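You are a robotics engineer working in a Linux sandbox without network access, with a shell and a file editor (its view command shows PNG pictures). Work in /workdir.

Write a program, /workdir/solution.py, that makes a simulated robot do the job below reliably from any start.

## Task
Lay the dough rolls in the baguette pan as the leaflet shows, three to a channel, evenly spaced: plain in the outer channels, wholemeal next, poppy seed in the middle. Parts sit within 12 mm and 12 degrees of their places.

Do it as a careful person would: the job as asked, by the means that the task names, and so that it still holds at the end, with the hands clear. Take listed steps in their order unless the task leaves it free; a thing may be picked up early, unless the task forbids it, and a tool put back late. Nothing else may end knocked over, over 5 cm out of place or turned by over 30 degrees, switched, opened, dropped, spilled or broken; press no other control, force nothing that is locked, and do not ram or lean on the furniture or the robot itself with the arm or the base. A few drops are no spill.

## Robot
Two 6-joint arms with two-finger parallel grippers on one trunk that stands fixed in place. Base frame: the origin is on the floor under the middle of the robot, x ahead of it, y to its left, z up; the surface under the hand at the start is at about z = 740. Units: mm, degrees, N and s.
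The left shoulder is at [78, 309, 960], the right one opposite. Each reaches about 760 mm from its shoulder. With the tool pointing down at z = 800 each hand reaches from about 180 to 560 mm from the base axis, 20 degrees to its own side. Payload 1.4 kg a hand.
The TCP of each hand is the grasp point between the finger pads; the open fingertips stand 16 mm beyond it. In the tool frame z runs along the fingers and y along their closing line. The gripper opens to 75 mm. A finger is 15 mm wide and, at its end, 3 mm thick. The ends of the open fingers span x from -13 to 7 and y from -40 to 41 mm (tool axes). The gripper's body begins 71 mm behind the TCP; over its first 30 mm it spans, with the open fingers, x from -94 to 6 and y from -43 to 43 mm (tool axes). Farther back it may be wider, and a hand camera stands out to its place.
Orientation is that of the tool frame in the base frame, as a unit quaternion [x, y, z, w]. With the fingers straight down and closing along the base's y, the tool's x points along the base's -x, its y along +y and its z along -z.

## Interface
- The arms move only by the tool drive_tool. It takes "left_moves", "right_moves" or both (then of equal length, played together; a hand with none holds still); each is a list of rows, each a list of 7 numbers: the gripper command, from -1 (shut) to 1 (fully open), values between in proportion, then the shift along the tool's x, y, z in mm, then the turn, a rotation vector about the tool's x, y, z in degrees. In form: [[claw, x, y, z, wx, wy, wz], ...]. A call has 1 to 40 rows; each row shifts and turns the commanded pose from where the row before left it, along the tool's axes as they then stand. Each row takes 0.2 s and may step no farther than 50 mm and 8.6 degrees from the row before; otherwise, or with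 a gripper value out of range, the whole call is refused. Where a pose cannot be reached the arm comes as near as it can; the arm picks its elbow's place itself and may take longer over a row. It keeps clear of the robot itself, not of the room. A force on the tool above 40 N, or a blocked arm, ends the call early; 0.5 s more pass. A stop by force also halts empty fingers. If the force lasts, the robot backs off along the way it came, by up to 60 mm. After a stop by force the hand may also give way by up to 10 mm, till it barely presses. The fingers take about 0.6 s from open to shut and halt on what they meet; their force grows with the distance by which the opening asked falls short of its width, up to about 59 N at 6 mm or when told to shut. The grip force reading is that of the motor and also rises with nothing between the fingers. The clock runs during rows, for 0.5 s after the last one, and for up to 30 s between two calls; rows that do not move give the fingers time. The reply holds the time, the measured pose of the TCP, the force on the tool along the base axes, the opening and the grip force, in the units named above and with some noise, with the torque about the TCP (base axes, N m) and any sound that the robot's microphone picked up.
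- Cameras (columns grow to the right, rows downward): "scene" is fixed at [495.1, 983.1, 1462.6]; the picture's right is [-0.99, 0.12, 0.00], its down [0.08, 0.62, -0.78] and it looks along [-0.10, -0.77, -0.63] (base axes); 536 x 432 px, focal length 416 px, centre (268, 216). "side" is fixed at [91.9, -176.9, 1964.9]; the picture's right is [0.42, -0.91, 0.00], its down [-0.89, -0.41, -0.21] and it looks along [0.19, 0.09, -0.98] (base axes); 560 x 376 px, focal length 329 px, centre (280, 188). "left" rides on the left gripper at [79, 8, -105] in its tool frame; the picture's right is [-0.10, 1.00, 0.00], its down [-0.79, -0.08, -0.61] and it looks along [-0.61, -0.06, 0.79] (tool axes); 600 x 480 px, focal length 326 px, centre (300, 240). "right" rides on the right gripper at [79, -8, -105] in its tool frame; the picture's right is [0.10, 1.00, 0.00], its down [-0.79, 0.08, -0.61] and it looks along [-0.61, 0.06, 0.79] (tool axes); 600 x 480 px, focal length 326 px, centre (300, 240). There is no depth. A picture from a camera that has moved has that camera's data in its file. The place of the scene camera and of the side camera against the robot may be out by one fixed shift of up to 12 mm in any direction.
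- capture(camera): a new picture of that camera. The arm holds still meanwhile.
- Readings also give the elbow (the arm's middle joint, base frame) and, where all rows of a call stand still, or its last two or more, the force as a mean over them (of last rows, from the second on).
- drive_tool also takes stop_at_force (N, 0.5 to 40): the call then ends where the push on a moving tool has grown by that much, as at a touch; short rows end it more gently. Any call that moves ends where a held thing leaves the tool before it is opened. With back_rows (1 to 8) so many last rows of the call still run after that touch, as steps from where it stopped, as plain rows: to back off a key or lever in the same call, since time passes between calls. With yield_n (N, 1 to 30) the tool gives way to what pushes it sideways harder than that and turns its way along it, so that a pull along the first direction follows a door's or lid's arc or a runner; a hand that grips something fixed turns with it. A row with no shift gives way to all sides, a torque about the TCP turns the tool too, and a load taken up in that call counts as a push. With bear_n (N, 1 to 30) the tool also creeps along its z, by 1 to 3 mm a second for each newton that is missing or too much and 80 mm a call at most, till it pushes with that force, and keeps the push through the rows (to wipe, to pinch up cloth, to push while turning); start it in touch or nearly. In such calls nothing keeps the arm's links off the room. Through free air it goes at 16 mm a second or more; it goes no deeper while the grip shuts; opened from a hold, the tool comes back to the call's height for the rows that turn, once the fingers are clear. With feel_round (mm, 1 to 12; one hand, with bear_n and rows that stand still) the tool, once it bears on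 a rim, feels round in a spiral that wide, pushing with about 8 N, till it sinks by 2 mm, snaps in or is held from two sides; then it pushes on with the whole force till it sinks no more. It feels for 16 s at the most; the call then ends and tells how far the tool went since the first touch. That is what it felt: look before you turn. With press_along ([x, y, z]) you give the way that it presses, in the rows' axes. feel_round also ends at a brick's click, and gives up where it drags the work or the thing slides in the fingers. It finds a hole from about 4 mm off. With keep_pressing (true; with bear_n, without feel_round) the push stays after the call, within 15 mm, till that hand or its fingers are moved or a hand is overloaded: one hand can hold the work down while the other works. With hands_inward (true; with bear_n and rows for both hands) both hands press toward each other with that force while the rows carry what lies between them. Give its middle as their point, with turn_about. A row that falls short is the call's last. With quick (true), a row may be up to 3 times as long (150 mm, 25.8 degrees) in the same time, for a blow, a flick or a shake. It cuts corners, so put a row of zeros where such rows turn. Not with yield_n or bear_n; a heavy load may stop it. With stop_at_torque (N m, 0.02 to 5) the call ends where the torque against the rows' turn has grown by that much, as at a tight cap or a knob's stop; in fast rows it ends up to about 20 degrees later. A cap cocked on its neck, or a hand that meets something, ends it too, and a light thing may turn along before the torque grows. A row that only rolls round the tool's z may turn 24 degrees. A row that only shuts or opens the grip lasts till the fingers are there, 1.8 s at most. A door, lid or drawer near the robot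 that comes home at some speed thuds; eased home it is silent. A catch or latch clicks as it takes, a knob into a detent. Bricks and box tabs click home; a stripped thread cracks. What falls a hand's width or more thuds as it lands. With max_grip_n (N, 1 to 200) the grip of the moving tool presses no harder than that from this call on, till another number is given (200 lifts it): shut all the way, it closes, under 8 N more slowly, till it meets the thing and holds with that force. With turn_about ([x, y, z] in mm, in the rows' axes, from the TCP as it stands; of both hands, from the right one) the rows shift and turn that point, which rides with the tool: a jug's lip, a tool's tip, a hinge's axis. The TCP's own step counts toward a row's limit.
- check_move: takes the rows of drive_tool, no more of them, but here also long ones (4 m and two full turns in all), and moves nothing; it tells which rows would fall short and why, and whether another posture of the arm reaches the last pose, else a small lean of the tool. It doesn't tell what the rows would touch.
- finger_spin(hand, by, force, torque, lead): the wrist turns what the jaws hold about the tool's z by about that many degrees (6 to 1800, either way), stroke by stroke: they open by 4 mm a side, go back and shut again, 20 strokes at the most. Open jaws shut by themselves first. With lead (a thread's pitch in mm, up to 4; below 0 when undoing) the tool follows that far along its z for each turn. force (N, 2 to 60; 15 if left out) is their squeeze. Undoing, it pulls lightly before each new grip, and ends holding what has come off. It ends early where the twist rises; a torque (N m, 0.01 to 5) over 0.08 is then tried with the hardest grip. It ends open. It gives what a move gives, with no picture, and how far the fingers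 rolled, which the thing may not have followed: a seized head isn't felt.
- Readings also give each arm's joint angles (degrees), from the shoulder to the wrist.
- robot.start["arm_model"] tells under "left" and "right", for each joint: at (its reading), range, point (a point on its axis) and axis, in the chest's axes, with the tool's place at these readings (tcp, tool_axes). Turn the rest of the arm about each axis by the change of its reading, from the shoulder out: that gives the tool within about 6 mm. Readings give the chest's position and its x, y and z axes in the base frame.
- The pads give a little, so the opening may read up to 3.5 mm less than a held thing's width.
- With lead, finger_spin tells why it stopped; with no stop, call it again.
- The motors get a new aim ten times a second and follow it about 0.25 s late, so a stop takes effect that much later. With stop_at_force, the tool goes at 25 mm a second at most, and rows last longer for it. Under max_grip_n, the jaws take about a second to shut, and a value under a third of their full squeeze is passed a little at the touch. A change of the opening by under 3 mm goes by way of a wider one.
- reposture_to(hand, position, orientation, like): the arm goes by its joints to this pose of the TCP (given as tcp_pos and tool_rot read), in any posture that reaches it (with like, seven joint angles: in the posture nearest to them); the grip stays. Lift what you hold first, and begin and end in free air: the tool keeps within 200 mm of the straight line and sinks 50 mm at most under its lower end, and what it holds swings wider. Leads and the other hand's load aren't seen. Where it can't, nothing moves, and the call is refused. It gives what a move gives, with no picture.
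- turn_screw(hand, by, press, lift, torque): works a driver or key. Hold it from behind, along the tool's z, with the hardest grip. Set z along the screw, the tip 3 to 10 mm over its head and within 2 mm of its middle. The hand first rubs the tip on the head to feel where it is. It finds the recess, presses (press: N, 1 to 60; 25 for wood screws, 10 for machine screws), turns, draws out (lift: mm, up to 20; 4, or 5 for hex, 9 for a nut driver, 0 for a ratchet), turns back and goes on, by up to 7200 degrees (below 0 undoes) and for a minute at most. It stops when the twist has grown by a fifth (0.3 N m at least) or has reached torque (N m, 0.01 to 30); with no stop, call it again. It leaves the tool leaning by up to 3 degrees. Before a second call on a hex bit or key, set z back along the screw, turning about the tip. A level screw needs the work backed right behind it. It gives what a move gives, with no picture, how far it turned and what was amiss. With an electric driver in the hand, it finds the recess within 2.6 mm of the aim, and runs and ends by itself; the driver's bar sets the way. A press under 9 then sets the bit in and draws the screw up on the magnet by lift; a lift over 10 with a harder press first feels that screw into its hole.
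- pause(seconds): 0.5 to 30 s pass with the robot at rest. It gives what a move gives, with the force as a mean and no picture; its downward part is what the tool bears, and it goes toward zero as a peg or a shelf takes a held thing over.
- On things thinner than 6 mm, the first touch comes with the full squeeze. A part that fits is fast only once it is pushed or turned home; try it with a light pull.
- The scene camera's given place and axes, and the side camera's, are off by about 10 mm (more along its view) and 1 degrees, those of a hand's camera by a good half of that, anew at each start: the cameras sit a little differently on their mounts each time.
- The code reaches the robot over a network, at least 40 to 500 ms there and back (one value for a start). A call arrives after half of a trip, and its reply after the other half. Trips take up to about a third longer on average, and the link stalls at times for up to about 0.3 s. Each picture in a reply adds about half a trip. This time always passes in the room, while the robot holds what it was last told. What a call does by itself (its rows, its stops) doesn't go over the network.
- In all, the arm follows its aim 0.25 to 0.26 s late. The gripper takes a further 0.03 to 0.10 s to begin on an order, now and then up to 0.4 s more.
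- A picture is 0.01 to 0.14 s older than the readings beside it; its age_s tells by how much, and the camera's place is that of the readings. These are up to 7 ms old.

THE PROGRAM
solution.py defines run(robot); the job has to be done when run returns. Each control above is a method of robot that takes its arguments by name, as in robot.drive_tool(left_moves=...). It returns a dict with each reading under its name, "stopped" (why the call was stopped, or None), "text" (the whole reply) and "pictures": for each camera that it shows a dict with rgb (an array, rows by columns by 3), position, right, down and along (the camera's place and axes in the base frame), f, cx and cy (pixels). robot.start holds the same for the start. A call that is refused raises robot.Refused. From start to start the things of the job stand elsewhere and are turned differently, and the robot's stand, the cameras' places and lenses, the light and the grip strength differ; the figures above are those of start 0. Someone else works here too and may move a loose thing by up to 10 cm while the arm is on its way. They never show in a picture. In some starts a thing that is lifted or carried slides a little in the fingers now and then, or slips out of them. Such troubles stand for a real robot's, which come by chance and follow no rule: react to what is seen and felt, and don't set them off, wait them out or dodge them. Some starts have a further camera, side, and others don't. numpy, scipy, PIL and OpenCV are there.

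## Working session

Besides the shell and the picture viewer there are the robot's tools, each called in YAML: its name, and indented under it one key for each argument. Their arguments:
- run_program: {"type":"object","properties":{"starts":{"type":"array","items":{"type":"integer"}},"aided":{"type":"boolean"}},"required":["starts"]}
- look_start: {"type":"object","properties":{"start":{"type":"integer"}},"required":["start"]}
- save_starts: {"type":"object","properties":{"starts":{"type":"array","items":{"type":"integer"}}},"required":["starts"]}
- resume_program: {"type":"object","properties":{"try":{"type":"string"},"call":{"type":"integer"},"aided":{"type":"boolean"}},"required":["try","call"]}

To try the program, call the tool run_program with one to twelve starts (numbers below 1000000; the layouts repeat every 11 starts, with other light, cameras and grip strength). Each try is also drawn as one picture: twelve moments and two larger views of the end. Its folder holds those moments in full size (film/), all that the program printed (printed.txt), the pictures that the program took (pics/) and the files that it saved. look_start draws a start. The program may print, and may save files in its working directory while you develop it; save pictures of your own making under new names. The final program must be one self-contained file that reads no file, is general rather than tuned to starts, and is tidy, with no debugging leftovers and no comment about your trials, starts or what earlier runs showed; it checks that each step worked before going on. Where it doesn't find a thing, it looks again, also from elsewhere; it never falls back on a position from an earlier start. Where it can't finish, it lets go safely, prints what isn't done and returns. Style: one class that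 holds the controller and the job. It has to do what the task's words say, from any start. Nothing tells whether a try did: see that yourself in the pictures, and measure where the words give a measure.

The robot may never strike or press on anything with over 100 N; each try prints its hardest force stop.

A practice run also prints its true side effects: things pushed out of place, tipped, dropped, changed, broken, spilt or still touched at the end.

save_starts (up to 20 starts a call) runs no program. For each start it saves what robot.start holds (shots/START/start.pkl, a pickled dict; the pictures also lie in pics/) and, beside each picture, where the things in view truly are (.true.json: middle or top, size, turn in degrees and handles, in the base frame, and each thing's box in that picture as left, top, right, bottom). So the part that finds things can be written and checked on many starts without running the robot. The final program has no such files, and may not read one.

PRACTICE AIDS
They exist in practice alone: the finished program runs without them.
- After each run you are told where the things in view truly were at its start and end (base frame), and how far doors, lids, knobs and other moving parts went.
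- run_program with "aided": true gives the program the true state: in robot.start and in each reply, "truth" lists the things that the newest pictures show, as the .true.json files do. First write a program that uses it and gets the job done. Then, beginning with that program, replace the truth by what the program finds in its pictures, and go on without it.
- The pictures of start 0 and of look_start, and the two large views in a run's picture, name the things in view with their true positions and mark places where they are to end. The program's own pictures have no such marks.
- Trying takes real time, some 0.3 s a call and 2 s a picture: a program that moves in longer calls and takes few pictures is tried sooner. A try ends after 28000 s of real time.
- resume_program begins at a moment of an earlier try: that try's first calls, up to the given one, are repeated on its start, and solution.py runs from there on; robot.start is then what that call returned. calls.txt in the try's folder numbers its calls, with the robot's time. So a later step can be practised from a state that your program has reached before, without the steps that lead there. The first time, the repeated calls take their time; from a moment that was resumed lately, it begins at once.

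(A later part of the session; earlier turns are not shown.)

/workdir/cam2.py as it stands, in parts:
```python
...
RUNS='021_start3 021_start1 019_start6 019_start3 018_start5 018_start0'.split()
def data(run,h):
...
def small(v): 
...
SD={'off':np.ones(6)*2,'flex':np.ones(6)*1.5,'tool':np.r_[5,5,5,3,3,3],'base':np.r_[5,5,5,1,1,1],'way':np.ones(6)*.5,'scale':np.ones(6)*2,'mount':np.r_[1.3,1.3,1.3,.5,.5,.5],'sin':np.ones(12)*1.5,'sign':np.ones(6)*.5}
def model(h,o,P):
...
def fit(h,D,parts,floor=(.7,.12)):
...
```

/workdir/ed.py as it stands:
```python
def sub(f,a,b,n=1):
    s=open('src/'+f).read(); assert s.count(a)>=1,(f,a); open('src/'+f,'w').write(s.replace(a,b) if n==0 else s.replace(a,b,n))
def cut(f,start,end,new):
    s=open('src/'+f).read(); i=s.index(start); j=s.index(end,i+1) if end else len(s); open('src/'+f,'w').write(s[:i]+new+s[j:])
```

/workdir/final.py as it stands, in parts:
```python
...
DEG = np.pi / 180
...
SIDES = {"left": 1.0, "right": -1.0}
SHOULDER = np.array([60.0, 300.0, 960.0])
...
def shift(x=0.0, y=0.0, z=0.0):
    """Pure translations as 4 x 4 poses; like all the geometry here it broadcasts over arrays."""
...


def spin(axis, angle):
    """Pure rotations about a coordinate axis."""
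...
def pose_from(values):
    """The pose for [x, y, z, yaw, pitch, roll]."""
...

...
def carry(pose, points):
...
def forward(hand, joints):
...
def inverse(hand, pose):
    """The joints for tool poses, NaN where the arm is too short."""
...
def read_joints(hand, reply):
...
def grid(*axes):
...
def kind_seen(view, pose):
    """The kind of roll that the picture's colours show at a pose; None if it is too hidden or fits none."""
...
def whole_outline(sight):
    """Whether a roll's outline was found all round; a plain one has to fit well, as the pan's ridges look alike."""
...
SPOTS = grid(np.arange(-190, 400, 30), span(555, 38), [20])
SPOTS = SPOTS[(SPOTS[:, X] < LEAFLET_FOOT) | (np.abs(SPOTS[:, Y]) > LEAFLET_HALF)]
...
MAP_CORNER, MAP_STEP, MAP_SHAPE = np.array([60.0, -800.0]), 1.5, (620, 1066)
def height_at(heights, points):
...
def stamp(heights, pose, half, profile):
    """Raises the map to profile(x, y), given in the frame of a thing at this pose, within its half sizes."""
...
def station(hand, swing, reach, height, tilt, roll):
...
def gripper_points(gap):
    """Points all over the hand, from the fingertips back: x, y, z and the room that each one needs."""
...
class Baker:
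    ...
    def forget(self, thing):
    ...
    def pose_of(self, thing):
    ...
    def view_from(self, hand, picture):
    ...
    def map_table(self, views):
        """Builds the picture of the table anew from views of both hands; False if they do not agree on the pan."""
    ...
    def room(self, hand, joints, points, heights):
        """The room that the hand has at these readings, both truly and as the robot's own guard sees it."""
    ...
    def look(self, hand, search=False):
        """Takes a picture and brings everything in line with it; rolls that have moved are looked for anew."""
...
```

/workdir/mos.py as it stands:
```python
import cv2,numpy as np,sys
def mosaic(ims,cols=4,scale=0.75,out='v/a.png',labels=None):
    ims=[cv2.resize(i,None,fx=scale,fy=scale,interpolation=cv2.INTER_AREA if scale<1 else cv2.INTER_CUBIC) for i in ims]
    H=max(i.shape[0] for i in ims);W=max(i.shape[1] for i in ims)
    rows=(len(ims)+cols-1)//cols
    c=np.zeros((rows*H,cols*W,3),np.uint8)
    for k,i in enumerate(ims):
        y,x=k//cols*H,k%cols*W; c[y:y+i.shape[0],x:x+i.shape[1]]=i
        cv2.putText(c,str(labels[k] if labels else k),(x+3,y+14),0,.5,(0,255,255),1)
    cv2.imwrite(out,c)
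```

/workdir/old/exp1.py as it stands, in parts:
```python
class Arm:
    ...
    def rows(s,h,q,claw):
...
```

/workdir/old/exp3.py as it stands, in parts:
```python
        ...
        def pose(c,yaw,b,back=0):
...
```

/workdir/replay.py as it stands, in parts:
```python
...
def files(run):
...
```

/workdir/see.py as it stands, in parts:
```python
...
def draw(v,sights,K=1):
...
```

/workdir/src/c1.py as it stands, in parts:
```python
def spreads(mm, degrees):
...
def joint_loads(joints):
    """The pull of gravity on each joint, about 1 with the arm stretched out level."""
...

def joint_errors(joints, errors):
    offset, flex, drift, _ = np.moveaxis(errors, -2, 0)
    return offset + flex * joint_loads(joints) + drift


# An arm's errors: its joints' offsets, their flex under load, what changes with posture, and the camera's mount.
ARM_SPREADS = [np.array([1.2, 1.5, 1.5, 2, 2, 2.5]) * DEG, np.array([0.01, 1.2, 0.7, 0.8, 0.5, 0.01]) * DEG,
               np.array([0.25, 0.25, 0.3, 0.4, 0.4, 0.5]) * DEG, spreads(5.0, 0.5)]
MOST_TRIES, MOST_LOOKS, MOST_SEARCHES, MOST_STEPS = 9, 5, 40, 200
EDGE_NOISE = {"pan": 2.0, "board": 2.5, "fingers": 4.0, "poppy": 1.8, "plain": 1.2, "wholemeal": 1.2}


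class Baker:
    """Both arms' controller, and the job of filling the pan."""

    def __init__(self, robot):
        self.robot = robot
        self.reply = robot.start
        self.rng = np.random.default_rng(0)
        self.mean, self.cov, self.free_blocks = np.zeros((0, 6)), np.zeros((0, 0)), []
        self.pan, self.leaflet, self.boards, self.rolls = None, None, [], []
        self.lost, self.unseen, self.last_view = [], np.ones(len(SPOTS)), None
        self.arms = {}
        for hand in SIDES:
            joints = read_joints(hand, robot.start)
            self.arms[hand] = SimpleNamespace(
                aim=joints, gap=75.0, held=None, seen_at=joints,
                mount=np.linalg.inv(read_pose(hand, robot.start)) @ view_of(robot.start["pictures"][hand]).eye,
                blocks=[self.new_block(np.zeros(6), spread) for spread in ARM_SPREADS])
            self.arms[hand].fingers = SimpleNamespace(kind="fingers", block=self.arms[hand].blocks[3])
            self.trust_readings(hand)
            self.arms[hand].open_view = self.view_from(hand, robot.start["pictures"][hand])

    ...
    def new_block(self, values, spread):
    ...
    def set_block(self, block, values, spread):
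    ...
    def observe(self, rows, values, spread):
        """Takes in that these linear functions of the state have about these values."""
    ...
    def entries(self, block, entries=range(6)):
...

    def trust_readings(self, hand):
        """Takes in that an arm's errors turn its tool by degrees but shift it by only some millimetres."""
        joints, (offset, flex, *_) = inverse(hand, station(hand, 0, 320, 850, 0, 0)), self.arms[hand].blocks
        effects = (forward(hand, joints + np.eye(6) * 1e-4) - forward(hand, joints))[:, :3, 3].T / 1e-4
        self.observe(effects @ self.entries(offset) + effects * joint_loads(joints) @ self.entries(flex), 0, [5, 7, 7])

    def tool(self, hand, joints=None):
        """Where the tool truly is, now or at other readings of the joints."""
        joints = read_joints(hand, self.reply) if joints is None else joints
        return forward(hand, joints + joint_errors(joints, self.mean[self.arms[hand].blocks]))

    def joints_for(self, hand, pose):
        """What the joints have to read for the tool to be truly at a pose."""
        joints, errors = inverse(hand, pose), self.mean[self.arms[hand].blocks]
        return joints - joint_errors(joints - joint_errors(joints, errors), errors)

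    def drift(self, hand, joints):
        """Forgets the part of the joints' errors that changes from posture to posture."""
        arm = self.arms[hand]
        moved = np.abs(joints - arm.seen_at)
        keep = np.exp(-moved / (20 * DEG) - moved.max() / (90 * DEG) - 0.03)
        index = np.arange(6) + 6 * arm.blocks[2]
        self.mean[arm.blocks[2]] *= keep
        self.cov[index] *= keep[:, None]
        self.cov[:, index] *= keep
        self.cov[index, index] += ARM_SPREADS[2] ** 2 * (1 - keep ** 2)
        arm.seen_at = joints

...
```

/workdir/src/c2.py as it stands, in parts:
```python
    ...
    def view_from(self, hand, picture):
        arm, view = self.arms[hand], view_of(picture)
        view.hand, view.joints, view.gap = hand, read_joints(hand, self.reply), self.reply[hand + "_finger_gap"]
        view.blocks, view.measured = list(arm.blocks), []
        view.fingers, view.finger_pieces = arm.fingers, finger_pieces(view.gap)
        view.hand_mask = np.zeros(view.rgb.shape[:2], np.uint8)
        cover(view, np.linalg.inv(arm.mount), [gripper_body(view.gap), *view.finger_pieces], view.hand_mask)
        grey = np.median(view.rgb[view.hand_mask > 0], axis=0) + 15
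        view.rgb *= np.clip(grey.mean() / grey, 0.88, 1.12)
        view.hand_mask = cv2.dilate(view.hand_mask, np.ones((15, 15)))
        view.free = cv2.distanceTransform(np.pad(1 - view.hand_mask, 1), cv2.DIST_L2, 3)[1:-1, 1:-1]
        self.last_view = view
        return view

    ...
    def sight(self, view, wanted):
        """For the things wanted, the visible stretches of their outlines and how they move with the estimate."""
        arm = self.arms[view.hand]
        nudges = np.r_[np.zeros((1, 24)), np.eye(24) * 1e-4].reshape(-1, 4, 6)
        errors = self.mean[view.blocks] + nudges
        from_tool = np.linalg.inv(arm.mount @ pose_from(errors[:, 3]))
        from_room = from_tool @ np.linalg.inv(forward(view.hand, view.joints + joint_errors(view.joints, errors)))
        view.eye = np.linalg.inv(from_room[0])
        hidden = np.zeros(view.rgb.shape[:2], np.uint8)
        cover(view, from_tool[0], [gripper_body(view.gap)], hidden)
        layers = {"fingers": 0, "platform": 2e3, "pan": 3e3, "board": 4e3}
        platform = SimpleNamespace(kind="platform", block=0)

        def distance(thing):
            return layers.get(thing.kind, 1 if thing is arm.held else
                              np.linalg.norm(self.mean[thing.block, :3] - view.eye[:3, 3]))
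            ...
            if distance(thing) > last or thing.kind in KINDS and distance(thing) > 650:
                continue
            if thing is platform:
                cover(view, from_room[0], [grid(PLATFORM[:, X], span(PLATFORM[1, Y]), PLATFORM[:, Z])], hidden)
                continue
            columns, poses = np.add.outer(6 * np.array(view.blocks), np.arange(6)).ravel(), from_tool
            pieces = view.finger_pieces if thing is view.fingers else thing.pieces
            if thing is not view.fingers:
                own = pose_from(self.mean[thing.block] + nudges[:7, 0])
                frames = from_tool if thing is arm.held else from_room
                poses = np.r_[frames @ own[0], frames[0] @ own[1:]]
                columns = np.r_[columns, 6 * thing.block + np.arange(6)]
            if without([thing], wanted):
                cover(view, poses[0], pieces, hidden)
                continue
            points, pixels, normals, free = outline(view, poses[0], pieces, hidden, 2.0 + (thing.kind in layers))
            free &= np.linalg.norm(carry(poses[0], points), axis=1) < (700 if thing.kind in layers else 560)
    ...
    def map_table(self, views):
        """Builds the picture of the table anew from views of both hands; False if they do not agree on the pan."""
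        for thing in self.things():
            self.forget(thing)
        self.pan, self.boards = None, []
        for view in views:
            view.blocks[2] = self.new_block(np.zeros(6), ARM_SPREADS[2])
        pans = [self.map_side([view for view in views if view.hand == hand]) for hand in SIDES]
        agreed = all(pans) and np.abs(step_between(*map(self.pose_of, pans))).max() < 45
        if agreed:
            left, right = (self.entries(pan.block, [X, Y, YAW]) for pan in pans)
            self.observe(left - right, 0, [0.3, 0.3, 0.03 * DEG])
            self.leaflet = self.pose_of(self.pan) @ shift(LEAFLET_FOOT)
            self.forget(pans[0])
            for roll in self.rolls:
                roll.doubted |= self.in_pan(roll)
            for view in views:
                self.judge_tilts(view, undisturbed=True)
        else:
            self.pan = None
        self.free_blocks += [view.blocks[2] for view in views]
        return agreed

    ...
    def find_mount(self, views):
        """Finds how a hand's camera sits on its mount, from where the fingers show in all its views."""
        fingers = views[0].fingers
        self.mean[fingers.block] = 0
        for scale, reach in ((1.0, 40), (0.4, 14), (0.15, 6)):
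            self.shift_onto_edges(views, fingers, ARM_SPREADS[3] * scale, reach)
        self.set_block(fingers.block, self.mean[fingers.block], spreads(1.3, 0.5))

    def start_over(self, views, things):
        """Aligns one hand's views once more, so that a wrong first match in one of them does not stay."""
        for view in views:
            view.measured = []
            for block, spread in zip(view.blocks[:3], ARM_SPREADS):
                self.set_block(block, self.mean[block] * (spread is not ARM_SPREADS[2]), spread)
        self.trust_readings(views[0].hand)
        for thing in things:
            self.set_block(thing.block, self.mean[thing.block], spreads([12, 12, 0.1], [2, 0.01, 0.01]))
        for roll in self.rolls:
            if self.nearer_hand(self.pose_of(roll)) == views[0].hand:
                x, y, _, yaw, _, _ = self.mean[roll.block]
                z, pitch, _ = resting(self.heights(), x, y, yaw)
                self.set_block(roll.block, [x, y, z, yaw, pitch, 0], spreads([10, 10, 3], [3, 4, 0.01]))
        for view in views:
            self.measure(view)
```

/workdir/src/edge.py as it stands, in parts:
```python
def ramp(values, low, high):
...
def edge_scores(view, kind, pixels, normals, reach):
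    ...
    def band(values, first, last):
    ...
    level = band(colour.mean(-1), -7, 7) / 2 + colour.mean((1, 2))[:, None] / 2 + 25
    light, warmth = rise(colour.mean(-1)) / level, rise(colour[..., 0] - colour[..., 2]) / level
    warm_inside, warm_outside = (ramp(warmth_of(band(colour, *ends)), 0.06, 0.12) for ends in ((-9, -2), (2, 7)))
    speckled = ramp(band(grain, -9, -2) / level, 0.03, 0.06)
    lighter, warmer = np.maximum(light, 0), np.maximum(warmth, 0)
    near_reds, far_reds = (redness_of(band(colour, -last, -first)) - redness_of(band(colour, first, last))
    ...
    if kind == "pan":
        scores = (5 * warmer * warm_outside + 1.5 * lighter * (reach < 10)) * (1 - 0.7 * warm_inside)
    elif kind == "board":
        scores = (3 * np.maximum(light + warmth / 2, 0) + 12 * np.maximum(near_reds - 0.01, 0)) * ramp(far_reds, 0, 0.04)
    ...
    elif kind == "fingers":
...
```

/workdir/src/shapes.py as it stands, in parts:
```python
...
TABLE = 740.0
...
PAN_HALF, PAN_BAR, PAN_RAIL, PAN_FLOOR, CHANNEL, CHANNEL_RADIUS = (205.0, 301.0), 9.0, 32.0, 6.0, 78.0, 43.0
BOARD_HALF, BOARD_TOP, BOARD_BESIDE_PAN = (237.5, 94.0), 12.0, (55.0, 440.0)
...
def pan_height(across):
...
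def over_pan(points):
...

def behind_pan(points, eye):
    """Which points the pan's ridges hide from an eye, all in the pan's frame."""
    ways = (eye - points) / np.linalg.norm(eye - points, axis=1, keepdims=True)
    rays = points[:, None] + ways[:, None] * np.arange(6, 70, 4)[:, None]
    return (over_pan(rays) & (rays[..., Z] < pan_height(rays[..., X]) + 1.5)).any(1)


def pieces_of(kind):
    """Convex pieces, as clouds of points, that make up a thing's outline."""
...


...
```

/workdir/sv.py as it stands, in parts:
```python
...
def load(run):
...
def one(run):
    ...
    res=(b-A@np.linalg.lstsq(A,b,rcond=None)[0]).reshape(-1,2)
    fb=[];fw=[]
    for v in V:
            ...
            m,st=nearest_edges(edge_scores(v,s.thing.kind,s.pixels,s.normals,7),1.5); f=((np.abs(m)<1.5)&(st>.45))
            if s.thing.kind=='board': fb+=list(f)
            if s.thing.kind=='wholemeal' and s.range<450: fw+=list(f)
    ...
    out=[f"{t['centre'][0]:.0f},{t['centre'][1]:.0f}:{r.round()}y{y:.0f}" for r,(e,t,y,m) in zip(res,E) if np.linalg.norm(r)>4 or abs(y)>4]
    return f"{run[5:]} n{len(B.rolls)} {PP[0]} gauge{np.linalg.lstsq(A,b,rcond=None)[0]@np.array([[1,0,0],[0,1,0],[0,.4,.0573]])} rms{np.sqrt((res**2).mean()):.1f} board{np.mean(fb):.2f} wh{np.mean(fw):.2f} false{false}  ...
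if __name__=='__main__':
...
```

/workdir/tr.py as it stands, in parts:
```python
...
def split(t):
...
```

```bash
cd /workdir && cat > cam4.py <<'EOF'
exec(open('cam2.py').read().split("if __name__")[0])
for run,h in (('021_start3','left'),('019_start6','right')):
    D=data(run,h); P,c,r=fit(h,D,'off+flex+mount+base+way+sin'.split('+')); rows=[]
    for o,ci in zip(D,c):
        C=np.sqrt(np.diag(np.linalg.inv(o['info']+1e-4*np.eye(6))))
        if C[:3].max()>1.2: continue
        T=o['eye']@np.linalg.inv(o['mount']@small(P['mount'])); R=forward(h,o['q'])
        if any(np.abs(o['q']-q).max()<.15 for q in rows): continue
        rows.append(o['q'])
        print(o['call'],(o['q']/DEG).round().astype(int),R[:3,3].round().astype(int),'dp',T[:3,3]-R[:3,3],'rot',Rotation.from_matrix(T[:3,:3]@R[:3,:3].T).as_rotvec(degrees=True),'dq',(inverse(h,T)-o['q'])/DEG,'read',np.abs(o['read']-R)[:3,3].max().round(1))
EOF
python3 cam4.py | sed 's/  */ /g'
```

```text
68 [24 44 72 61 -2 74] [454 524 855] dp [-0.1 -8.5 -3.4] rot [-2.6 1.7 2. ] dq [-0.3 2.5 -3.8 4. 1.7 -2.3] read 0.4
70 [24 47 78 52 -2 74] [449 524 805] dp [ 0. -8.7 -2.9] rot [-3. 1.9 2. ] dq [-0.2 2.5 -4.2 4.6 1.9 -2.3] read 0.4
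84 [ -3 38 85 54 0 -91] [489 238 846] dp [-0.3 2.9 -0.1] rot [-1. 2.3 2.1] dq [ 0.8 1.7 -2.6 3.2 1.1 -1.3] read 0.6
111 [ 42 25 105 47 -2 -48] [329 507 843] dp [ 4.9 -11.2 -1.6] rot [-4.1 0.9 2.1] dq [-0.5 2.3 -2.3 3.5 2.5 -2.6] read 0.5
130 [ 51 18 115 45 -2 -39] [263 516 844] dp [ 7.5 -12.9 -1.6] rot [-4.7 0.1 1.9] dq [-0.8 2.4 -2. 3.4 2.9 -2.7] read 0.2
132 [ 51 23 119 35 -2 -39] [264 522 804] dp [ 8.9 -14.8 -1. ] rot [-4.7 0. 1.9] dq [-1.2 2.1 -2. 3.6 2.9 -3.1] read 0.2
141 [ -4 26 113 38 -3 -91] [414 241 810] dp [-0.7 0.5 -0.2] rot [-1.1 2.8 1.9] dq [ 0.6 1.8 -2.7 3.7 1.2 -1.3] read 0.4
212 [ -7 4 144 19 -3 -96] [328 230 810] dp [-0.8 1. -3. ] rot [-0.9 3. 2.4] dq [ 0.7 2.1 -2. 2.8 0.9 -1.9] read 0.2
217 [ -8 -4 141 29 -3 -96] [324 228 848] dp [ 0.2 0.3 -3.9] rot [-0.8 3. 2.5] dq [ 0.5 2.7 -2. 2.4 0.7 -2.2] read 0.4
261 [-50 34 91 53 -1 42] [333 31 850] dp [ 2.7 14. -2.9] rot [2.7 2.7 2.6] dq [ 1.9 2.2 -2.5 4.1 0.2 -0.7] read 0.4
283 [ -4 22 118 63 0 -92] [287 241 834] dp [ 3.5 -1.3 2.7] rot [-0.6 2.5 2.3] dq [ 0.7 2.3 -2.8 3. 1.3 -1.2] read 0.2
487 [33 42 87 45 10 35] [406 524 803] dp [ 1.7 -9.4 -1.7] rot [-3.7 1.5 1.9] dq [-0.1 2.3 -3.3 3.9 2.1 -2.2] read 0.2
71 [-35 27 104 55 2 51] [ 332 -457 843] dp [ 1. -13. 1.1] rot [-1.3 -4.8 -5. ] dq [-3. -3. 3.6 -5.3 -2. 1.9] read 0.1
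73 [-35 31 108 46 2 50] [ 331 -457 802] dp [ 1.8 -12.4 0.8] rot [-1.2 -4.7 -5. ] dq [-2.9 -2.6 3.5 -5.3 -2. 2.1] read 0.3
140 [ 8 33 102 42 12 93] [ 445 -241 802] dp [ 3.6 -0.2 7.1] rot [ 3.7 -4.4 -4.7] dq [-1.3 -3.7 4.8 -5.3 -2.9 3.6] read 0.4
172 [ 17 36 93 41 -26 -75] [ 463 -139 828] dp [-3.6 -1.5 7.7] rot [ 3.1 -1.2 -4.1] dq [-0.9 -3.8 5.3 -5.3 -1.9 4.1] read 0.3
195 [-24 61 55 69 2 60] [ 486 -455 794] dp [ 1. -12.7 -0.3] rot [ 0.5 -3.4 -5.3] dq [-2.3 -2.7 5.1 -5.2 -2.1 2.9] read 0.0
233 [-31 40 93 52 2 55] [ 387 -460 800] dp [ 1.6 -12.8 0.4] rot [-0.8 -4.6 -5.2] dq [-2.6 -2.7 4.2 -5.8 -1.9 2.5] read 0.3
289 [ 1 6 131 47 -2 87] [ 299 -246 847] dp [4.6 0.2 4.1] rot [ 2. -4.5 -5. ] dq [-1.4 -4.4 3.9 -4.3 -2.1 3.6] read 0.1
457 [ -6 25 111 41 -24 100] [ 433 -229 857] dp [ 1.6 -7.6 7.8] rot [ 1.8 -2.8 -4.5] dq [-1.8 -3.4 4.5 -4.9 -1.9 3.2] read 0.2
```

```bash
cd /workdir && cat > cam5.py <<'EOF'
exec(open('cam2.py').read().split("if __name__")[0])
SD['base']=np.r_[15,15,15,1,1.5,1]; PP=[]
for run in RUNS:
    for h in SIDES:
        D=data(run,h)[:110]; P,c,r=fit(h,D,'off+flex+mount+base'.split('+'),floor=(1.,.15)); R=[]
        for o in D:
            C=np.sqrt(np.diag(np.linalg.inv(o['info']+1e-4*np.eye(6))))
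            if C[:3].max()<1.2:
                M=np.linalg.inv(o['mount']@small(P['mount'])); R.append((inverse(h,o['eye']@M)-inverse(h,model(h,o,P)@M))/DEG)
        dp=[]
        for sw in (-35,0,35):
            for re in (250,450):
                q=inverse(h,station(h,sw,re,850,0,0)); o=dict(q=q,way=np.zeros(6),mount=np.eye(4)); dp.append((model(h,o,{**P,'mount':np.zeros(6)})-forward(h,q))[:3,3])
        print(run,h[0],len(R),'joint resid',np.array2string(1.48*np.nanmedian(np.abs(R),0),precision=2),'mean dp',np.mean(dp,0),'mount',P['mount']); PP.append(np.r_[P['off'],P['flex'],P['base']])
np.set_printoptions(precision=2); print(np.mean(PP,0).reshape(3,6)); print(np.std(PP,0).reshape(3,6))
EOF
python3 cam5.py
```

```text
021_start3 l 15 joint resid [0.22 0.19 0.35 0.32 0.27 0.21] mean dp [ 1.  -1.3  0.2] mount [-0.5  1.2 -1.7  0.2  0.1  0.2]
021_start3 r 29 joint resid [0.26 0.12 0.24 0.19 0.17 0.15] mean dp [-0.3 -0.4 -0.2] mount [-0.2  0.4 -0.2  0.3  0.4  0.3]
021_start1 l 28 joint resid [0.2  0.32 0.44 0.44 0.16 0.1 ] mean dp [ 0.4  0.2 -0.2] mount [-0.1 -0.1 -1.   0.2  0.   0. ]
021_start1 r 61 joint resid [0.16 0.15 0.2  0.16 0.15 0.15] mean dp [ 0.1 -0.6 -0.1] mount [ 0.   0.6 -0.7  0.1 -0.1 -0.2]
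019_start6 l 14 joint resid [0.1  0.36 0.5  0.4  0.14 0.2 ] mean dp [-0.1 -0.2 -0.5] mount [-0.1  0.7 -2.1 -0.3  0.   0.1]
019_start6 r 11 joint resid [0.22 0.2  0.25 0.44 0.3  0.32] mean dp [-1.5 -0.   0.8] mount [ 0.1  0.1 -1.8  0.1  0.1  0.4]
019_start3 l 14 joint resid [0.3  0.33 0.49 0.84 0.28 0.26] mean dp [ 0.7 -1.4  0.3] mount [-0.3  0.5 -1.5  0.2  0.2  0.2]
019_start3 r 61 joint resid [0.24 0.16 0.25 0.35 0.17 0.12] mean dp [-0.2 -0.5  1.7] mount [-0.2  0.2 -0.9  0.2  0.4  0.4]
018_start5 l 65 joint resid [0.21 0.14 0.17 0.18 0.12 0.12] mean dp [ 0.4 -1.5  0.8] mount [-0.5  0.  -1.6 -0.2 -0.2 -0.1]
018_start5 r 70 joint resid [0.22 0.13 0.12 0.16 0.19 0.3 ] mean dp [0.2 0.5 1.2] mount [ 0.2 -0.2 -1.6  0.  -0.2 -0. ]
018_start0 l 13 joint resid [0.22 0.23 0.37 0.21 0.16 0.09] mean dp [ 0.3 -0.9  1.4] mount [ 0.   0.3 -2.2 -0.   0.5  0.5]
018_start0 r 51 joint resid [0.2  0.08 0.16 0.2  0.16 0.11] mean dp [-0.1 -0.3  0.4] mount [ 0.2  1.3 -3.  -0.1  0.1  0.2]
[[-0.07  0.02  0.12 -0.2  -0.18  0.36]
 [ 0.    0.66  0.61  0.85 -0.7   0.  ]
 [ 0.91 -0.8   0.24  0.   -0.8  -0.02]]
[[0.48 1.43 0.45 1.76 1.95 1.9 ]
 [0.   0.81 0.63 0.38 0.16 0.  ]
 [7.17 1.82 1.05 0.15 0.72 0.12]]
```

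```bash
cd /workdir && python3 - <<'EOF'
from ed import *
cut('c1.py','def joint_errors(','MOST_TRIES,','''def joint_errors(joints, errors):
    return errors[..., OFFSET, :] + errors[..., FLEX, :] * joint_loads(joints) + errors[..., DRIFT, :]


def foot_error(hand, errors):
    shoulder = SHOULDER * [1, SIDES[hand], 1]
    return shift(*shoulder) @ pose_from(errors[..., FOOT, :]) @ shift(*-shoulder)


def true_tool(hand, joints, errors):
    return foot_error(hand, errors) @ forward(hand, joints + joint_errors(joints, errors))


# An arm's errors: its joints' offsets, their flex under load, what changes with posture, how the whole arm
# stands, and how the camera sits on its mount.
OFFSET, FLEX, DRIFT, FOOT, MOUNT = range(5)
ARM_MEANS = np.array([[0] * 6, [0, 0.65, 0.6, 0.85, -0.7, 0], [0] * 6, [0, 0, 0, 0, -0.8, 0], [0] * 6]) * DEG
ARM_SPREADS = np.array([np.array([0.8, 1.6, 1.2, 2.1, 2.1, 2.4]) * DEG, np.array([0.01, 0.9, 0.7, 0.5, 0.3, 0.01]) * DEG,
                        np.array([0.22, 0.2, 0.28, 0.3, 0.24, 0.28]) * DEG, spreads([11, 3, 2], [0.2, 0.9, 0.25]),
                        spreads(5.0, 0.5)])
# A perturbation of each of them in turn, after a first row of none.
NUDGES = np.eye(ARM_SPREADS.size + 1)[:, 1:].reshape(-1, *ARM_SPREADS.shape) * 1e-4
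''')
sub('c1.py','blocks=[self.new_block(np.zeros(6), spread) for spread in ARM_SPREADS])','blocks=list(map(self.new_block, ARM_MEANS, ARM_SPREADS)))')
sub('c1.py','block=self.arms[hand].blocks[3])','block=self.arms[hand].blocks[MOUNT])')
cut('c1.py','    def trust_readings(','    def drift(','''    def trust_readings(self, hand):
        """Takes in that the tool's position reads right on average over the table."""
        blocks = self.arms[hand].blocks
        joints = inverse(hand, station(hand, *grid([-35, 0, 35], [250, 450]).T, 850, 0, 0))
        misses = (true_tool(hand, joints, self.mean[blocks] + NUDGES[:, None]) - forward(hand, joints))[..., :3, 3].mean(1)
        rows = (misses[1:] - misses[0]).T / 1e-4 @ np.concatenate([self.entries(block) for block in blocks])
        self.observe(rows, rows @ self.mean.ravel() - misses[0], [1.5] * 3)

    def tool(self, hand, joints=None):
        """Where the tool truly is, now or at other readings of the joints."""
        joints = read_joints(hand, self.reply) if joints is None else joints
        return true_tool(hand, joints, self.mean[self.arms[hand].blocks])

    def joints_for(self, hand, pose):
        """What the joints have to read for the tool to be truly at a pose."""
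        errors = self.mean[self.arms[hand].blocks]
        joints = inverse(hand, np.linalg.inv(foot_error(hand, errors)) @ pose)
        return joints - joint_errors(joints - joint_errors(joints, errors), errors)

''')
sub('c1.py','arm.blocks[2]','arm.blocks[DRIFT]',0)
sub('c1.py','ARM_SPREADS[2]','ARM_SPREADS[DRIFT]',0)
sub('c2.py','''        nudges = np.r_[np.zeros((1, 24)), np.eye(24) * 1e-4].reshape(-1, 4, 6)
        errors = self.mean[view.blocks] + nudges
        from_tool = np.linalg.inv(arm.mount @ pose_from(errors[:, 3]))
        from_room = from_tool @ np.linalg.inv(forward(view.hand, view.joints + joint_errors(view.joints, errors)))
''','''        errors = self.mean[view.blocks] + NUDGES
        from_tool = np.linalg.inv(arm.mount @ pose_from(errors[:, MOUNT]))
        from_room = from_tool @ np.linalg.inv(true_tool(view.hand, view.joints, errors))
''')
sub('c2.py','nudges[:7, 0]','NUDGES[:7, 0]')
sub('c2.py','view.blocks[2]','view.blocks[DRIFT]',0)
sub('c2.py','ARM_SPREADS[3]','ARM_SPREADS[MOUNT]',0)
sub('c2.py','''            for block, spread in zip(view.blocks[:3], ARM_SPREADS):
                self.set_block(block, self.mean[block] * (spread is not ARM_SPREADS[2]), spread)
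''','''            for part in (OFFSET, FLEX, DRIFT, FOOT):
                self.set_block(view.blocks[part], self.mean[view.blocks[part]] * (part != DRIFT), ARM_SPREADS[part])
''')
sub('c2.py','ARM_SPREADS[2]','ARM_SPREADS[DRIFT]',0)
# the pan's dark rim
sub('edge.py','''        scores = (5 * warmer * warm_outside + 1.5 * lighter * (reach < 10)) * (1 - 0.7 * warm_inside)
''','''        dark_inside = ramp(band(colour.mean(-1), -5, -2) / view.grey, 1.6, 1.1)
        scores = (5 * warmer * warm_outside + lighter * np.maximum(1.5 * (reach < 10), 2.5 * dark_inside))
        scores *= 1 - 0.7 * warm_inside
''')
sub('c2.py','''        view.rgb *= np.clip(grey.mean() / grey, 0.88, 1.12)
''','''        view.rgb, view.grey = view.rgb * np.clip(grey.mean() / grey, 0.88, 1.12).astype(np.float32), grey.mean()
''')
s=open('sv.py').read()
s=s.replace("fb=[];fw=[]","fb=[];fw=[];fp=[]").replace("            if s.thing.kind=='board'","            if s.thing.kind=='pan': fp+=list(f)\n            if s.thing.kind=='board'").replace(" board{np.mean(fb):.2f}"," pan{B.mean[B.pan.block,:2]-[t for t in T if 'pan' in t['name']][0]['centre'][:2]}{B.mean[B.pan.block,3]/DEG:.1f} {np.mean(fp):.2f} board{np.mean(fb):.2f}")
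open('sv.py','w').write(s)
EOF
time python3 sv.py runs/019_start6 runs/019_start3 runs/021_start3 runs/021_start1 2>&1 | cut -c1-260
```

```text
014_start0 n14 [-8.4  0.9 -0.1] gauge[ 0.5  1.  -0.1] rms0.7 pan[-0.   0.6]0.2 0.78 board0.92 wh0.98 false[] missing[('wh', 727, 319)] off[]
014_start1 n14 [1.3 0.2 0.4] gauge[-0.   0.3  0. ] rms0.7 pan[-1.  -0.3]-0.2 0.89 board0.91 wh0.86 false[('wh', array([ 401., -241.]))] missing[('po', 753, 596), ('wh', 726, -346)] off[]
014_start10 n14 [ 1.5  0.7 -0.5] gauge[-1.4 -0.1  0.2] rms1.4 pan[-3.  -0.1]0.2 0.94 board0.94 wh0.99 false[] missing[('po', 763, 244)] off['767,439:[-6. -0.]y4']
014_start2 n15 [-0.8  0.7 -0.7] gauge[ 0.2 -0.4  0. ] rms0.6 pan[-1.  -0.1]0.1 0.76 board0.95 wh1.00 false[] missing[] off[]
014_start3 n14 [-3.2  0.3 -0.4] gauge[0.8 1.8 0. ] rms1.4 pan[-0.6  0.5]0.1 0.80 board0.91 wh0.95 false[] missing[('pl', 159, 507)] off['675,-294:[-5.  4.]y-0']
014_start5 n15 [-3.4 -0.3  0.2] gauge[-0.2 -0.   0.1] rms1.3 pan[ 0.9 -0.1]0.1 0.75 board0.80 wh0.97 false[] missing[] off['742,440:[-6.  1.]y4']
014_start6 n13 [-1.8  2.5 -0.7] gauge[ 0.1 -1.3 -0. ] rms1.3 pan[-2.1 -1. ]-0.0 0.85 board0.92 wh0.98 false[] missing[('po', 756, 384), ('wh', 200, -530)] off['709,-418:[-6. -1.]y3']
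014_start8 n15 [-0.7  0.7 -0.2] gauge[-0.7  1.2 -0.2] rms1.1 pan[-1.7  0.4]-0.2 0.91 board0.85 wh0.99 false[] missing[] off['763,471:[ 2. -1.]y5']
014_start9 n14 [ 8.4 -0.3 -0.7] gauge[ 0.4  0.7 -0.2] rms1.9 pan[-2.9  0.7]-0.4 0.86 board0.66 wh0.96 false[] missing[('po', 716, 366)] off['649,-324:[-4. -7.]y3']
016_start4 n15 [-0.2 -1.  -0.2] gauge[-0.3  0.1 -0. ] rms2.0 pan[-0.2 -0.3]-0.0 0.84 board0.96 wh0.97 false[] missing[] off['676,-319:[-8.  6.]y3']
018_start0 n14 [-2.9  1.4 -0.3] gauge[ 0.3  0.7 -0. ] rms0.5 pan[0.7 0.5]0.2 0.74 board0.93 wh0.98 false[] missing[('wh', 727, 319)] off[]
018_start5 n15 [-2.3 -0.5 -0.4] gauge[-0.9 -0.   0.1] rms1.6 pan[0.4 0. ]0.0 0.72 board0.78 wh0.96 false[] missing[] off['742,440:[-8. -1.]y10']
019_start6 n13 [-2.   3.5 -1.3] gauge[-0.6 -0.5  0. ] rms1.7 pan[-0.5 -1.1]0.3 0.82 board0.88 wh0.99 false[] missing[('po', 756, 384), ('wh', 200, -530)] off['709,-418:[-4.  6.]y4']
019_start3 n14 [-1.9  0.9 -1. ] gauge[0.8 1.3 0. ] rms0.6 pan[-0.6  0.6]0.1 0.79 board0.90 wh0.94 false[] missing[('pl', 159, 507)] off[]
021_start3 n14 [ 1.9 -0.4 -0.5] gauge[ 1.5  1.  -0.1] rms0.9 pan[0.7 0.2]-0.1 0.82 board0.88 wh0.93 false[] missing[('pl', 159, 507)] off[]
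021_start1 n12 [ 3.2 -3.4 -0.6] gauge[-0.2  0.1  0. ] rms0.3 pan[-0.8 -0.3]-0.2 0.92 board0.89 wh0.97 false[] missing[('pl', 758, 391), ('po', 753, 596), ('wh', 726, -346)] off[]
real	2m19.288s
user	4m26.712s
sys	0m7.263s
```

```bash
cd /workdir && grep -E " c2(5[6-9]|6[0-9]|7[0-8]) " runs/021_start1/trace.txt | cut -c1-170; python3 where.py 021_start1 726 -346; cp v/a.png v/b.png; python3 see.py 021_start1 258 260 262 276; python3 -c "
import cv2,numpy as np
a=cv2.imread('v/a.png');b=cv2.imread('v/b.png');a=cv2.resize(a,None,fx=1040/a.shape[1],fy=1040/a.shape[1],interpolation=cv2.INTER_AREA);cv2.imwrite('v/a.png',np.vstack([a,b[:260]]))"
```

```text
 570.3 c256 p73   look l n11 [fi89 wh100 wh87* wh90 pl100 pl100 pa95 bo100] wh[500. 281. 759.] y91 p-1 t0(0.98) |err[-7.3 10.2 -0.8] y1 T13
 570.3 c256 p73 PLAN left pl[748. 407. 754.] y22 p-3 t-32(1.00) |err[-9.9 16.1 -0.8] y1 T31 -> board try0 cost18.8 s-30 lean-12 pitch-42 depth7.0 gap54 (0s)
 576.2 c258 p74   look l n11 [fi89 pl91* pa81 bo84] pl[748. 407. 754.] y22 p-3 t-32(1.00) |err[-9.8 16.2 -1. ] y1 T31
 579.0 c260 p75   forget pl[748. 407. 753.] y22 p-3 t-32(1.00) |err[-9.7 16.3 -1.1] y1 T31
 579.0 c260 p75   look l n10 [fi74 pl39? pa61 bo50] wh[500. 281. 759.] y91 p-1 t0(0.98) |err[-7.3 10.2 -0.8] y1 T13
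 582.1 c262 p76   look l n10 [fi89 pa42 bo68] wh[500. 281. 759.] y91 p-1 t0(0.98) |err[-7.2 10.2 -0.8] y1 T13
 582.1 c262 p76   pick False gap 53.9
 582.1 c262 p76 seek
 586.9 c264 p77   look l n11 [fi97 wh100* wh100 wh100 pa95 bo87] wh[500. 281. 759.] y91 p-1 t0(0.98) |err[-7.3 10.3 -0.7] y1 T13
 586.9 c264 p77 seek
 591.2 c266 p78   look l n11 [fi94 wh97* pl100 wh100 pa97 bo79] wh[500. 281. 759.] y91 p-1 t0(0.98) |err[-7.4 10.3 -0.7] y1 T13
 591.2 c266 p78 seek
 595.9 c268 p79   look l n11 [fi97 wh94 pl97 pa100 bo54] wh[496. 549. 765.] y86 p-0 t-0(1.00) |err[-13.7  10.7   0.1] y1 T1
 595.9 c268 p79 seek
 599.9 c270 p80   look l n12 [fi100 wh100* wh85? pa96 bo56] wh[496. 549. 765.] y86 p-0 t0(1.00) |err[-13.7  10.7   0.1] y1 T1
 599.9 c270 p80 seek
 604.2 c272 p81   look l n12 [fi100 wh84* pl100 pa96 bo100] wh[500. 281. 759.] y91 p-1 t0(0.98) |err[-7.4 10.3 -0.7] y1 T13
 604.2 c272 p81 STUDY pl[748. 407. 754.] y22 p-3 t-0(0.10) |err[-10.3  15.8  -0.8] y1 T31 (0s)
 611.5 c274 p82   look l n12 [fi89 pl62* pa59 bo60] pl[748. 407. 754.] y22 p-3 t0(0.14) |err[-10.5  15.7  -0.4] y1 T31
 611.5 c274 p82   studied from -61 r271 found 0.62 share 1.00 -> -28:0.38 148:0.32 0:0.14 | err[-10.5  15.7  -0.4] y1 T31
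 611.5 c274 p82 PLAN left pl[748. 407. 754.] y22 p-3 t0(0.14) |err[-10.5  15.7  -0.4] y1 T31 -> board try1 cost42.7 s-30 lean-12 pitch-42 depth7.0 gap55 (0s)
 616.4 c276 p83   look l n12 [fi92 pl95* po59 pa38 bo85] pl[748. 407. 754.] y22 p-3 t0(0.20) |err[-10.4  15.7  -0.4] y1 T31
 619.2 c278 p84   forget pl[748. 407. 754.] y22 p-3 t-0(0.20) |err[-10.4  15.7  -0.5] y1 T31
 619.2 c278 p84   look l n11 [fi73 pl43? po67* pa59 bo62] po[737. 612. 760.] y18 p9 t0(0.78) |err[-16.6  16.3   0.1] y1 T12
[(207, 256, 23), (205, 292, 27), (215, 293, 26), (34, 343, 45), (48, 358, 58), (32, 410, 58), (26, 444, 40), (40, 504, 38), (22, 518, 43), (16, 562, 40), (20, 574, 37), (18, 609, 35), (690, 629, 28), (274, 897, 6)]
```

View /workdir/v/a.png

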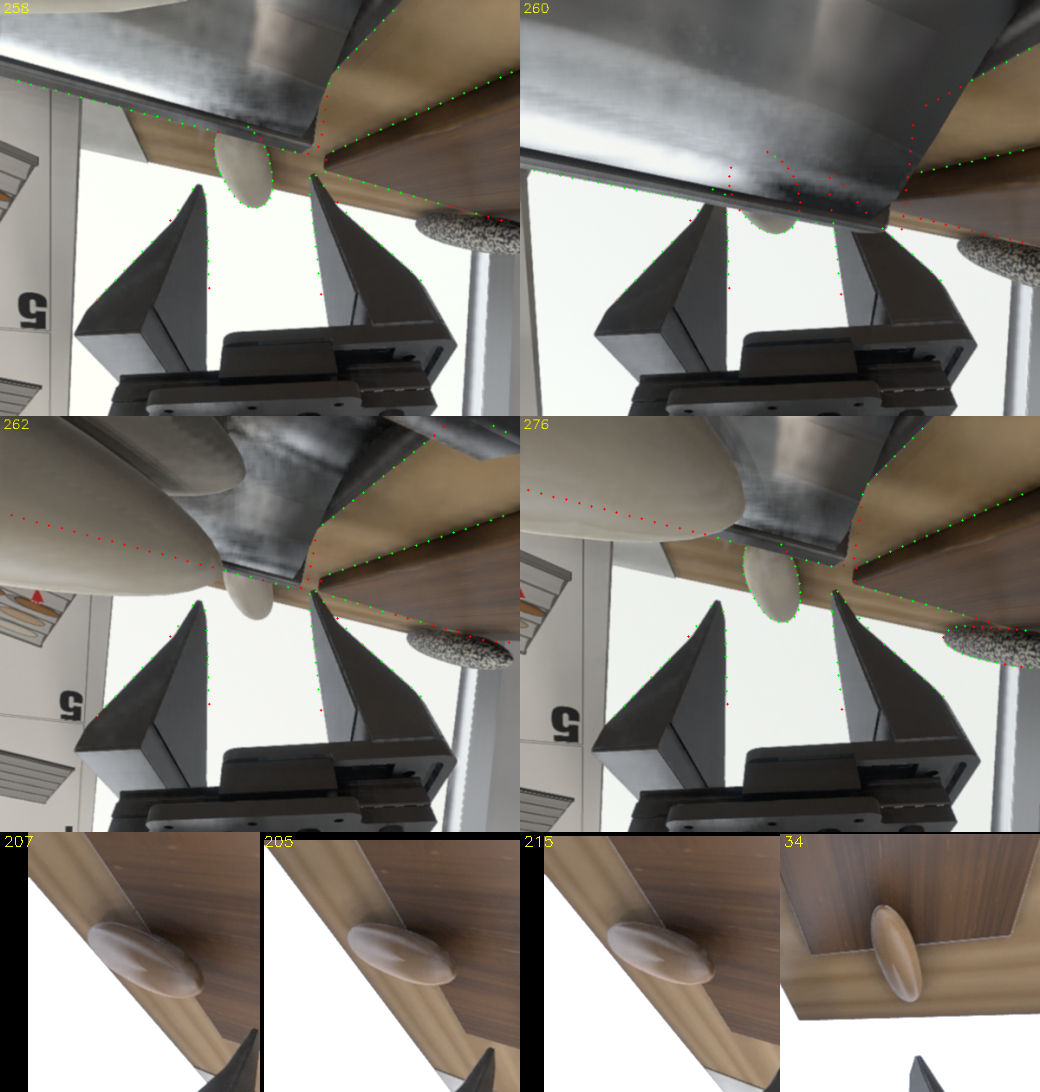

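```bash
cd /workdir && cat > d3.py <<'EOF'
"""d3.py RUN x y calls.. : why a roll is (not) discovered"""
exec(open('sv.py').read().split("def one(")[0])
run='runs/'+sys.argv[1]; P=np.array([*map(float,sys.argv[2:4])]); B,V,T=load(run); B.map_table(V); L=pickle.load(open(run+'/log.pkl','rb')); F=files(run); B.unseen=np.ones(len(SPOTS)); ims=[]
f=B.fit_roll
def fit(view,roll):
    m0=B.mean[roll.block].copy(); s=f(view,roll)
    if np.linalg.norm(m0[:2]-P)<45 and s:
        print('   ',roll.kind[:2],m0[[0,1,3]]*[1,1,1/DEG],'->',B.mean[roll.block]*[1,1,1,1/DEG,1/DEG,1/DEG],f'{s.found.mean():.2f} {np.abs(s.misses).mean():.2f} r{s.range:.0f}',whole_outline(s),kind_seen(view,B.pose_of(roll)))
        if not hasattr(view,'drawn'):
            view.drawn=1; x,y=s.pixels[:,2].mean(0).astype(int)*2; ims.append(np.pad(draw(view,[s],2),((200,200),(200,200),(0,0)))[y:y+400,x:x+400])
    return s
B.fit_roll=fit
for c in map(int,sys.argv[4:]):
    for r in B.rolls:
        if np.linalg.norm(B.mean[r.block,:2]-P)<45: B.forget(r)
    h=L[c][1]['camera']; B.reply=[l[2] for l in L[:c] if 'left_tcp_pos' in l[2]][-1]
    B.snap=lambda hand:B.view_from(h,dict(L[c][2]['pictures'][h],rgb=cv2.imread(F[c])[...,::-1].copy()))
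    print(c); v=B.look(h,True)
if ims: mosaic(ims,cols=4,scale=.7)
EOF
python3 - <<'EOF'
from ed import *
cut('shapes.py','def behind_pan(','def pieces_of(','''def behind_pan(points, eye):
    """Which points the pan hides from an eye, all in the pan's frame."""
    rays = points[:, None] + (eye - points)[:, None] * np.geomspace(0.02, 0.95, 90)[:, None]
    return (over_pan(rays) & (rays[..., Z] < pan_height(rays[..., X]) + 1.5)).any(1)


''')
EOF
python3 d3.py 021_start1 726 -346 34 48 32 & python3 - > o2.txt <<'EOF'
exec(open('cam2.py').read().split("if __name__")[0])
L=pickle.load(open('runs/021_start1/log.pkl','rb')); D=data('021_start1','left'); P,c,r=fit('left',D,'off+flex+mount+base'.split('+'))
H=np.full(MAP_SHAPE,TABLE,np.float32); stamp(H,shift(429,85,740),PAN_HALF,lambda x,y:pan_height(x)); stamp(H,shift(481,542.5,740)@spin(Z,-5*DEG),BOARD_HALF,lambda x,y:12)
for c in (259,277,293,309,323,325,335,336,337,338,343):
    r=L[c][2]
    if 'left_tcp_pos' not in r: continue
    T=model('left',dict(q=read_joints('left',r),way=0,mount=np.eye(4)),{**P,'mount':np.zeros(6)}); pts=gripper_points(54); W=carry(T,pts[:,:3]); room=W[:,2]-height_at(H,W); i=room.argmin()
    print(c,r['left_force'],r['left_torque'],'tcp',T[:3,3],'cam',carry(T,np.array([[79,8,-105.]]))[0],'room',room[i].round(1),pts[i],W[i],[t['centre'] for t in r['truth'] if 'plain' in t['name'] and 520<t['centre'][0]<620 and t['centre'][1]>200])
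EOF
wait; cat o2.txt
```

```text
34
    wh [ 720. -348.   12.] -> [ 716.  -349.6  762.2   12.4    0.8   -0. ] 0.48 1.26 r337 False wholemeal
    wh [ 732. -348.   12.] -> [ 734.7 -345.5  763.2   11.5   -0.2   -0. ] 0.63 1.58 r348 False wholemeal
    wh [ 744. -342.   12.] -> [ 737.1 -344.8  761.6   12.5   -0.4   -0. ] 0.67 1.39 r351 False wholemeal
    wh [ 708. -348.    6.] -> [ 710.1 -350.4  763.5   11.7    2.7   -0. ] 0.52 1.26 r334 False wholemeal
    wh [ 714. -354.   18.] -> [ 709.7 -351.7  761.2   14.2    0.9   -0. ] 0.50 1.01 r332 False wholemeal
    wh [ 720. -342.    6.] -> [ 720.2 -348.5  761.9   11.1    1.2   -0. ] 0.46 1.53 r340 False wholemeal
    wh [ 732. -342.   18.] -> [ 736.  -344.2  763.2   12.5    0.2   -0. ] 0.59 1.30 r349 False wholemeal
48
    wh [ 738. -342.    6.] -> [ 736.7 -344.9  760.9    4.1   -1.6   -0. ] 0.62 1.37 r361 False wholemeal
    wh [ 714. -354.    6.] -> [ 727.5 -346.4  762.3    6.1    0.8   -0. ] 0.68 0.90 r355 False wholemeal
    wh [ 738. -348.    0.] -> [ 736.9 -345.1  761.3    3.9   -1.7   -0. ] 0.62 1.44 r362 False wholemeal
    wh [ 726. -348.    0.] -> [ 729.  -346.4  762.9    5.9   -0.2    0. ] 0.71 1.39 r356 False wholemeal
    wh [ 690. -348.    6.] -> [ 698.1 -349.3  759.9    9.6   -0.2    0. ] 0.48 1.21 r345 False wholemeal
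    wh [ 714. -348.    0.] -> [ 728.6 -346.4  762.5    5.9    0.5    0. ] 0.72 1.35 r356 False wholemeal
32
    wh [ 720. -348.    6.] -> [ 720.6 -348.   761.4    8.9    1.1    0. ] 0.62 1.28 r405 False wholemeal
    wh [ 708. -348.    6.] -> [ 716.6 -348.5  762.6    8.9   -0.2    0. ] 0.59 1.00 r400 False wholemeal
    wh [ 732. -348.    6.] -> [ 735.7 -345.6  761.2    6.9    2.1   -0. ] 0.60 1.20 r411 False wholemeal
259 [-8.3, 0.2, 1.7] [-0.02, -0.06, -0.09] tcp [708.4 379.1 762. ] cam [581.7 347.3 778.6] room 2.0 [ 3.5 28.2 16.   0. ] [708.6 404.9 742. ] [[567.0, 273.0, 785.0], [584.0, 271.0, 761.0]]
277 [-8.3, -1.4, 1.9] [0.02, -0.05, -0.07] tcp [708.5 378.5 763. ] cam [581.6 347.6 779. ] room 3.0 [ 3.5 28.2 16.   0. ] [709.  404.3 743. ] [[566.0, 273.0, 785.0], [584.0, 271.0, 761.0]]
293 [-7.7, -1.6, 1.5] [0.02, -0.09, -0.06] tcp [707.8 374.3 762.3] cam [581.3 343.1 781.3] room 4.0 [ 3.5 28.2 16.   0. ] [707.7 401.3 744. ] [[565.0, 275.0, 786.0], [584.0, 271.0, 761.0]]
309 [-9.1, -0.7, 1.5] [0.01, -0.05, -0.02] tcp [704.3 377.3 763.2] cam [576.8 349.3 780.7] room 3.1 [ 3.5 28.2 16.   0. ] [705.1 403.  743.1] [[565.0, 275.0, 786.0], [584.0, 271.0, 761.0]]
323 [-5.9, -1.2, 1.2] [-0.08, 0.07, 0.02] tcp [666.7 371.9 794.3] cam [539.6 345.3 815.8] room 33.6 [ 92.   0. -91.   4.] [543.1 333.7 799. ] [[565.0, 275.0, 786.0], [584.0, 271.0, 761.0]]
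325 [6.6, 1.0, 0.3] [0.05, 0.04, 0.0] tcp [687.9 375.  763.6] cam [560.4 348.2 782.2] room 3.5 [ 3.5 28.2 16.   0. ] [688.8 400.7 743.5] [[565.0, 275.0, 786.0], [584.0, 271.0, 761.0]]
335 [-7.5, -0.6, 0.9] [-0.07, 0.06, 0.02] tcp [689.4 371.2 773.3] cam [564.7 337.3 798.1] room 15.4 [ 3.5 28.2 16.   0. ] [687.9 398.4 755.4] [[565.0, 275.0, 786.0], [584.0, 271.0, 761.0]]
337 [-9.7, -2.3, 2.9] [-0.01, -0.03, -0.02] tcp [703.8 374.  759.7] cam [578.8 340.7 784.1] room 2.0 [ 3.5 28.2 16.   0. ] [702.5 401.4 742. ] [[565.0, 275.0, 786.0], [584.0, 271.0, 761.0]]
338 [-10.6, -1.6, 3.8] [0.07, 0.04, 0.03] tcp [708.3 375.5 759.6] cam [583.5 341.8 784.2] room 1.8 [ 3.5 28.2 16.   0. ] [706.9 402.8 741.8] [[564.0, 276.0, 786.0], [584.0, 271.0, 761.0]]
343 [-6.6, -0.7, 1.1] [-0.01, -0.04, 0.04] tcp [689.1 365.5 768.4] cam [565.7 328.6 795.6] room 13.6 [  3.5 -28.2  16.    0. ] [706.1 341.9 753.6] [[563.0, 276.0, 786.0], [584.0, 271.0, 761.0]]
```

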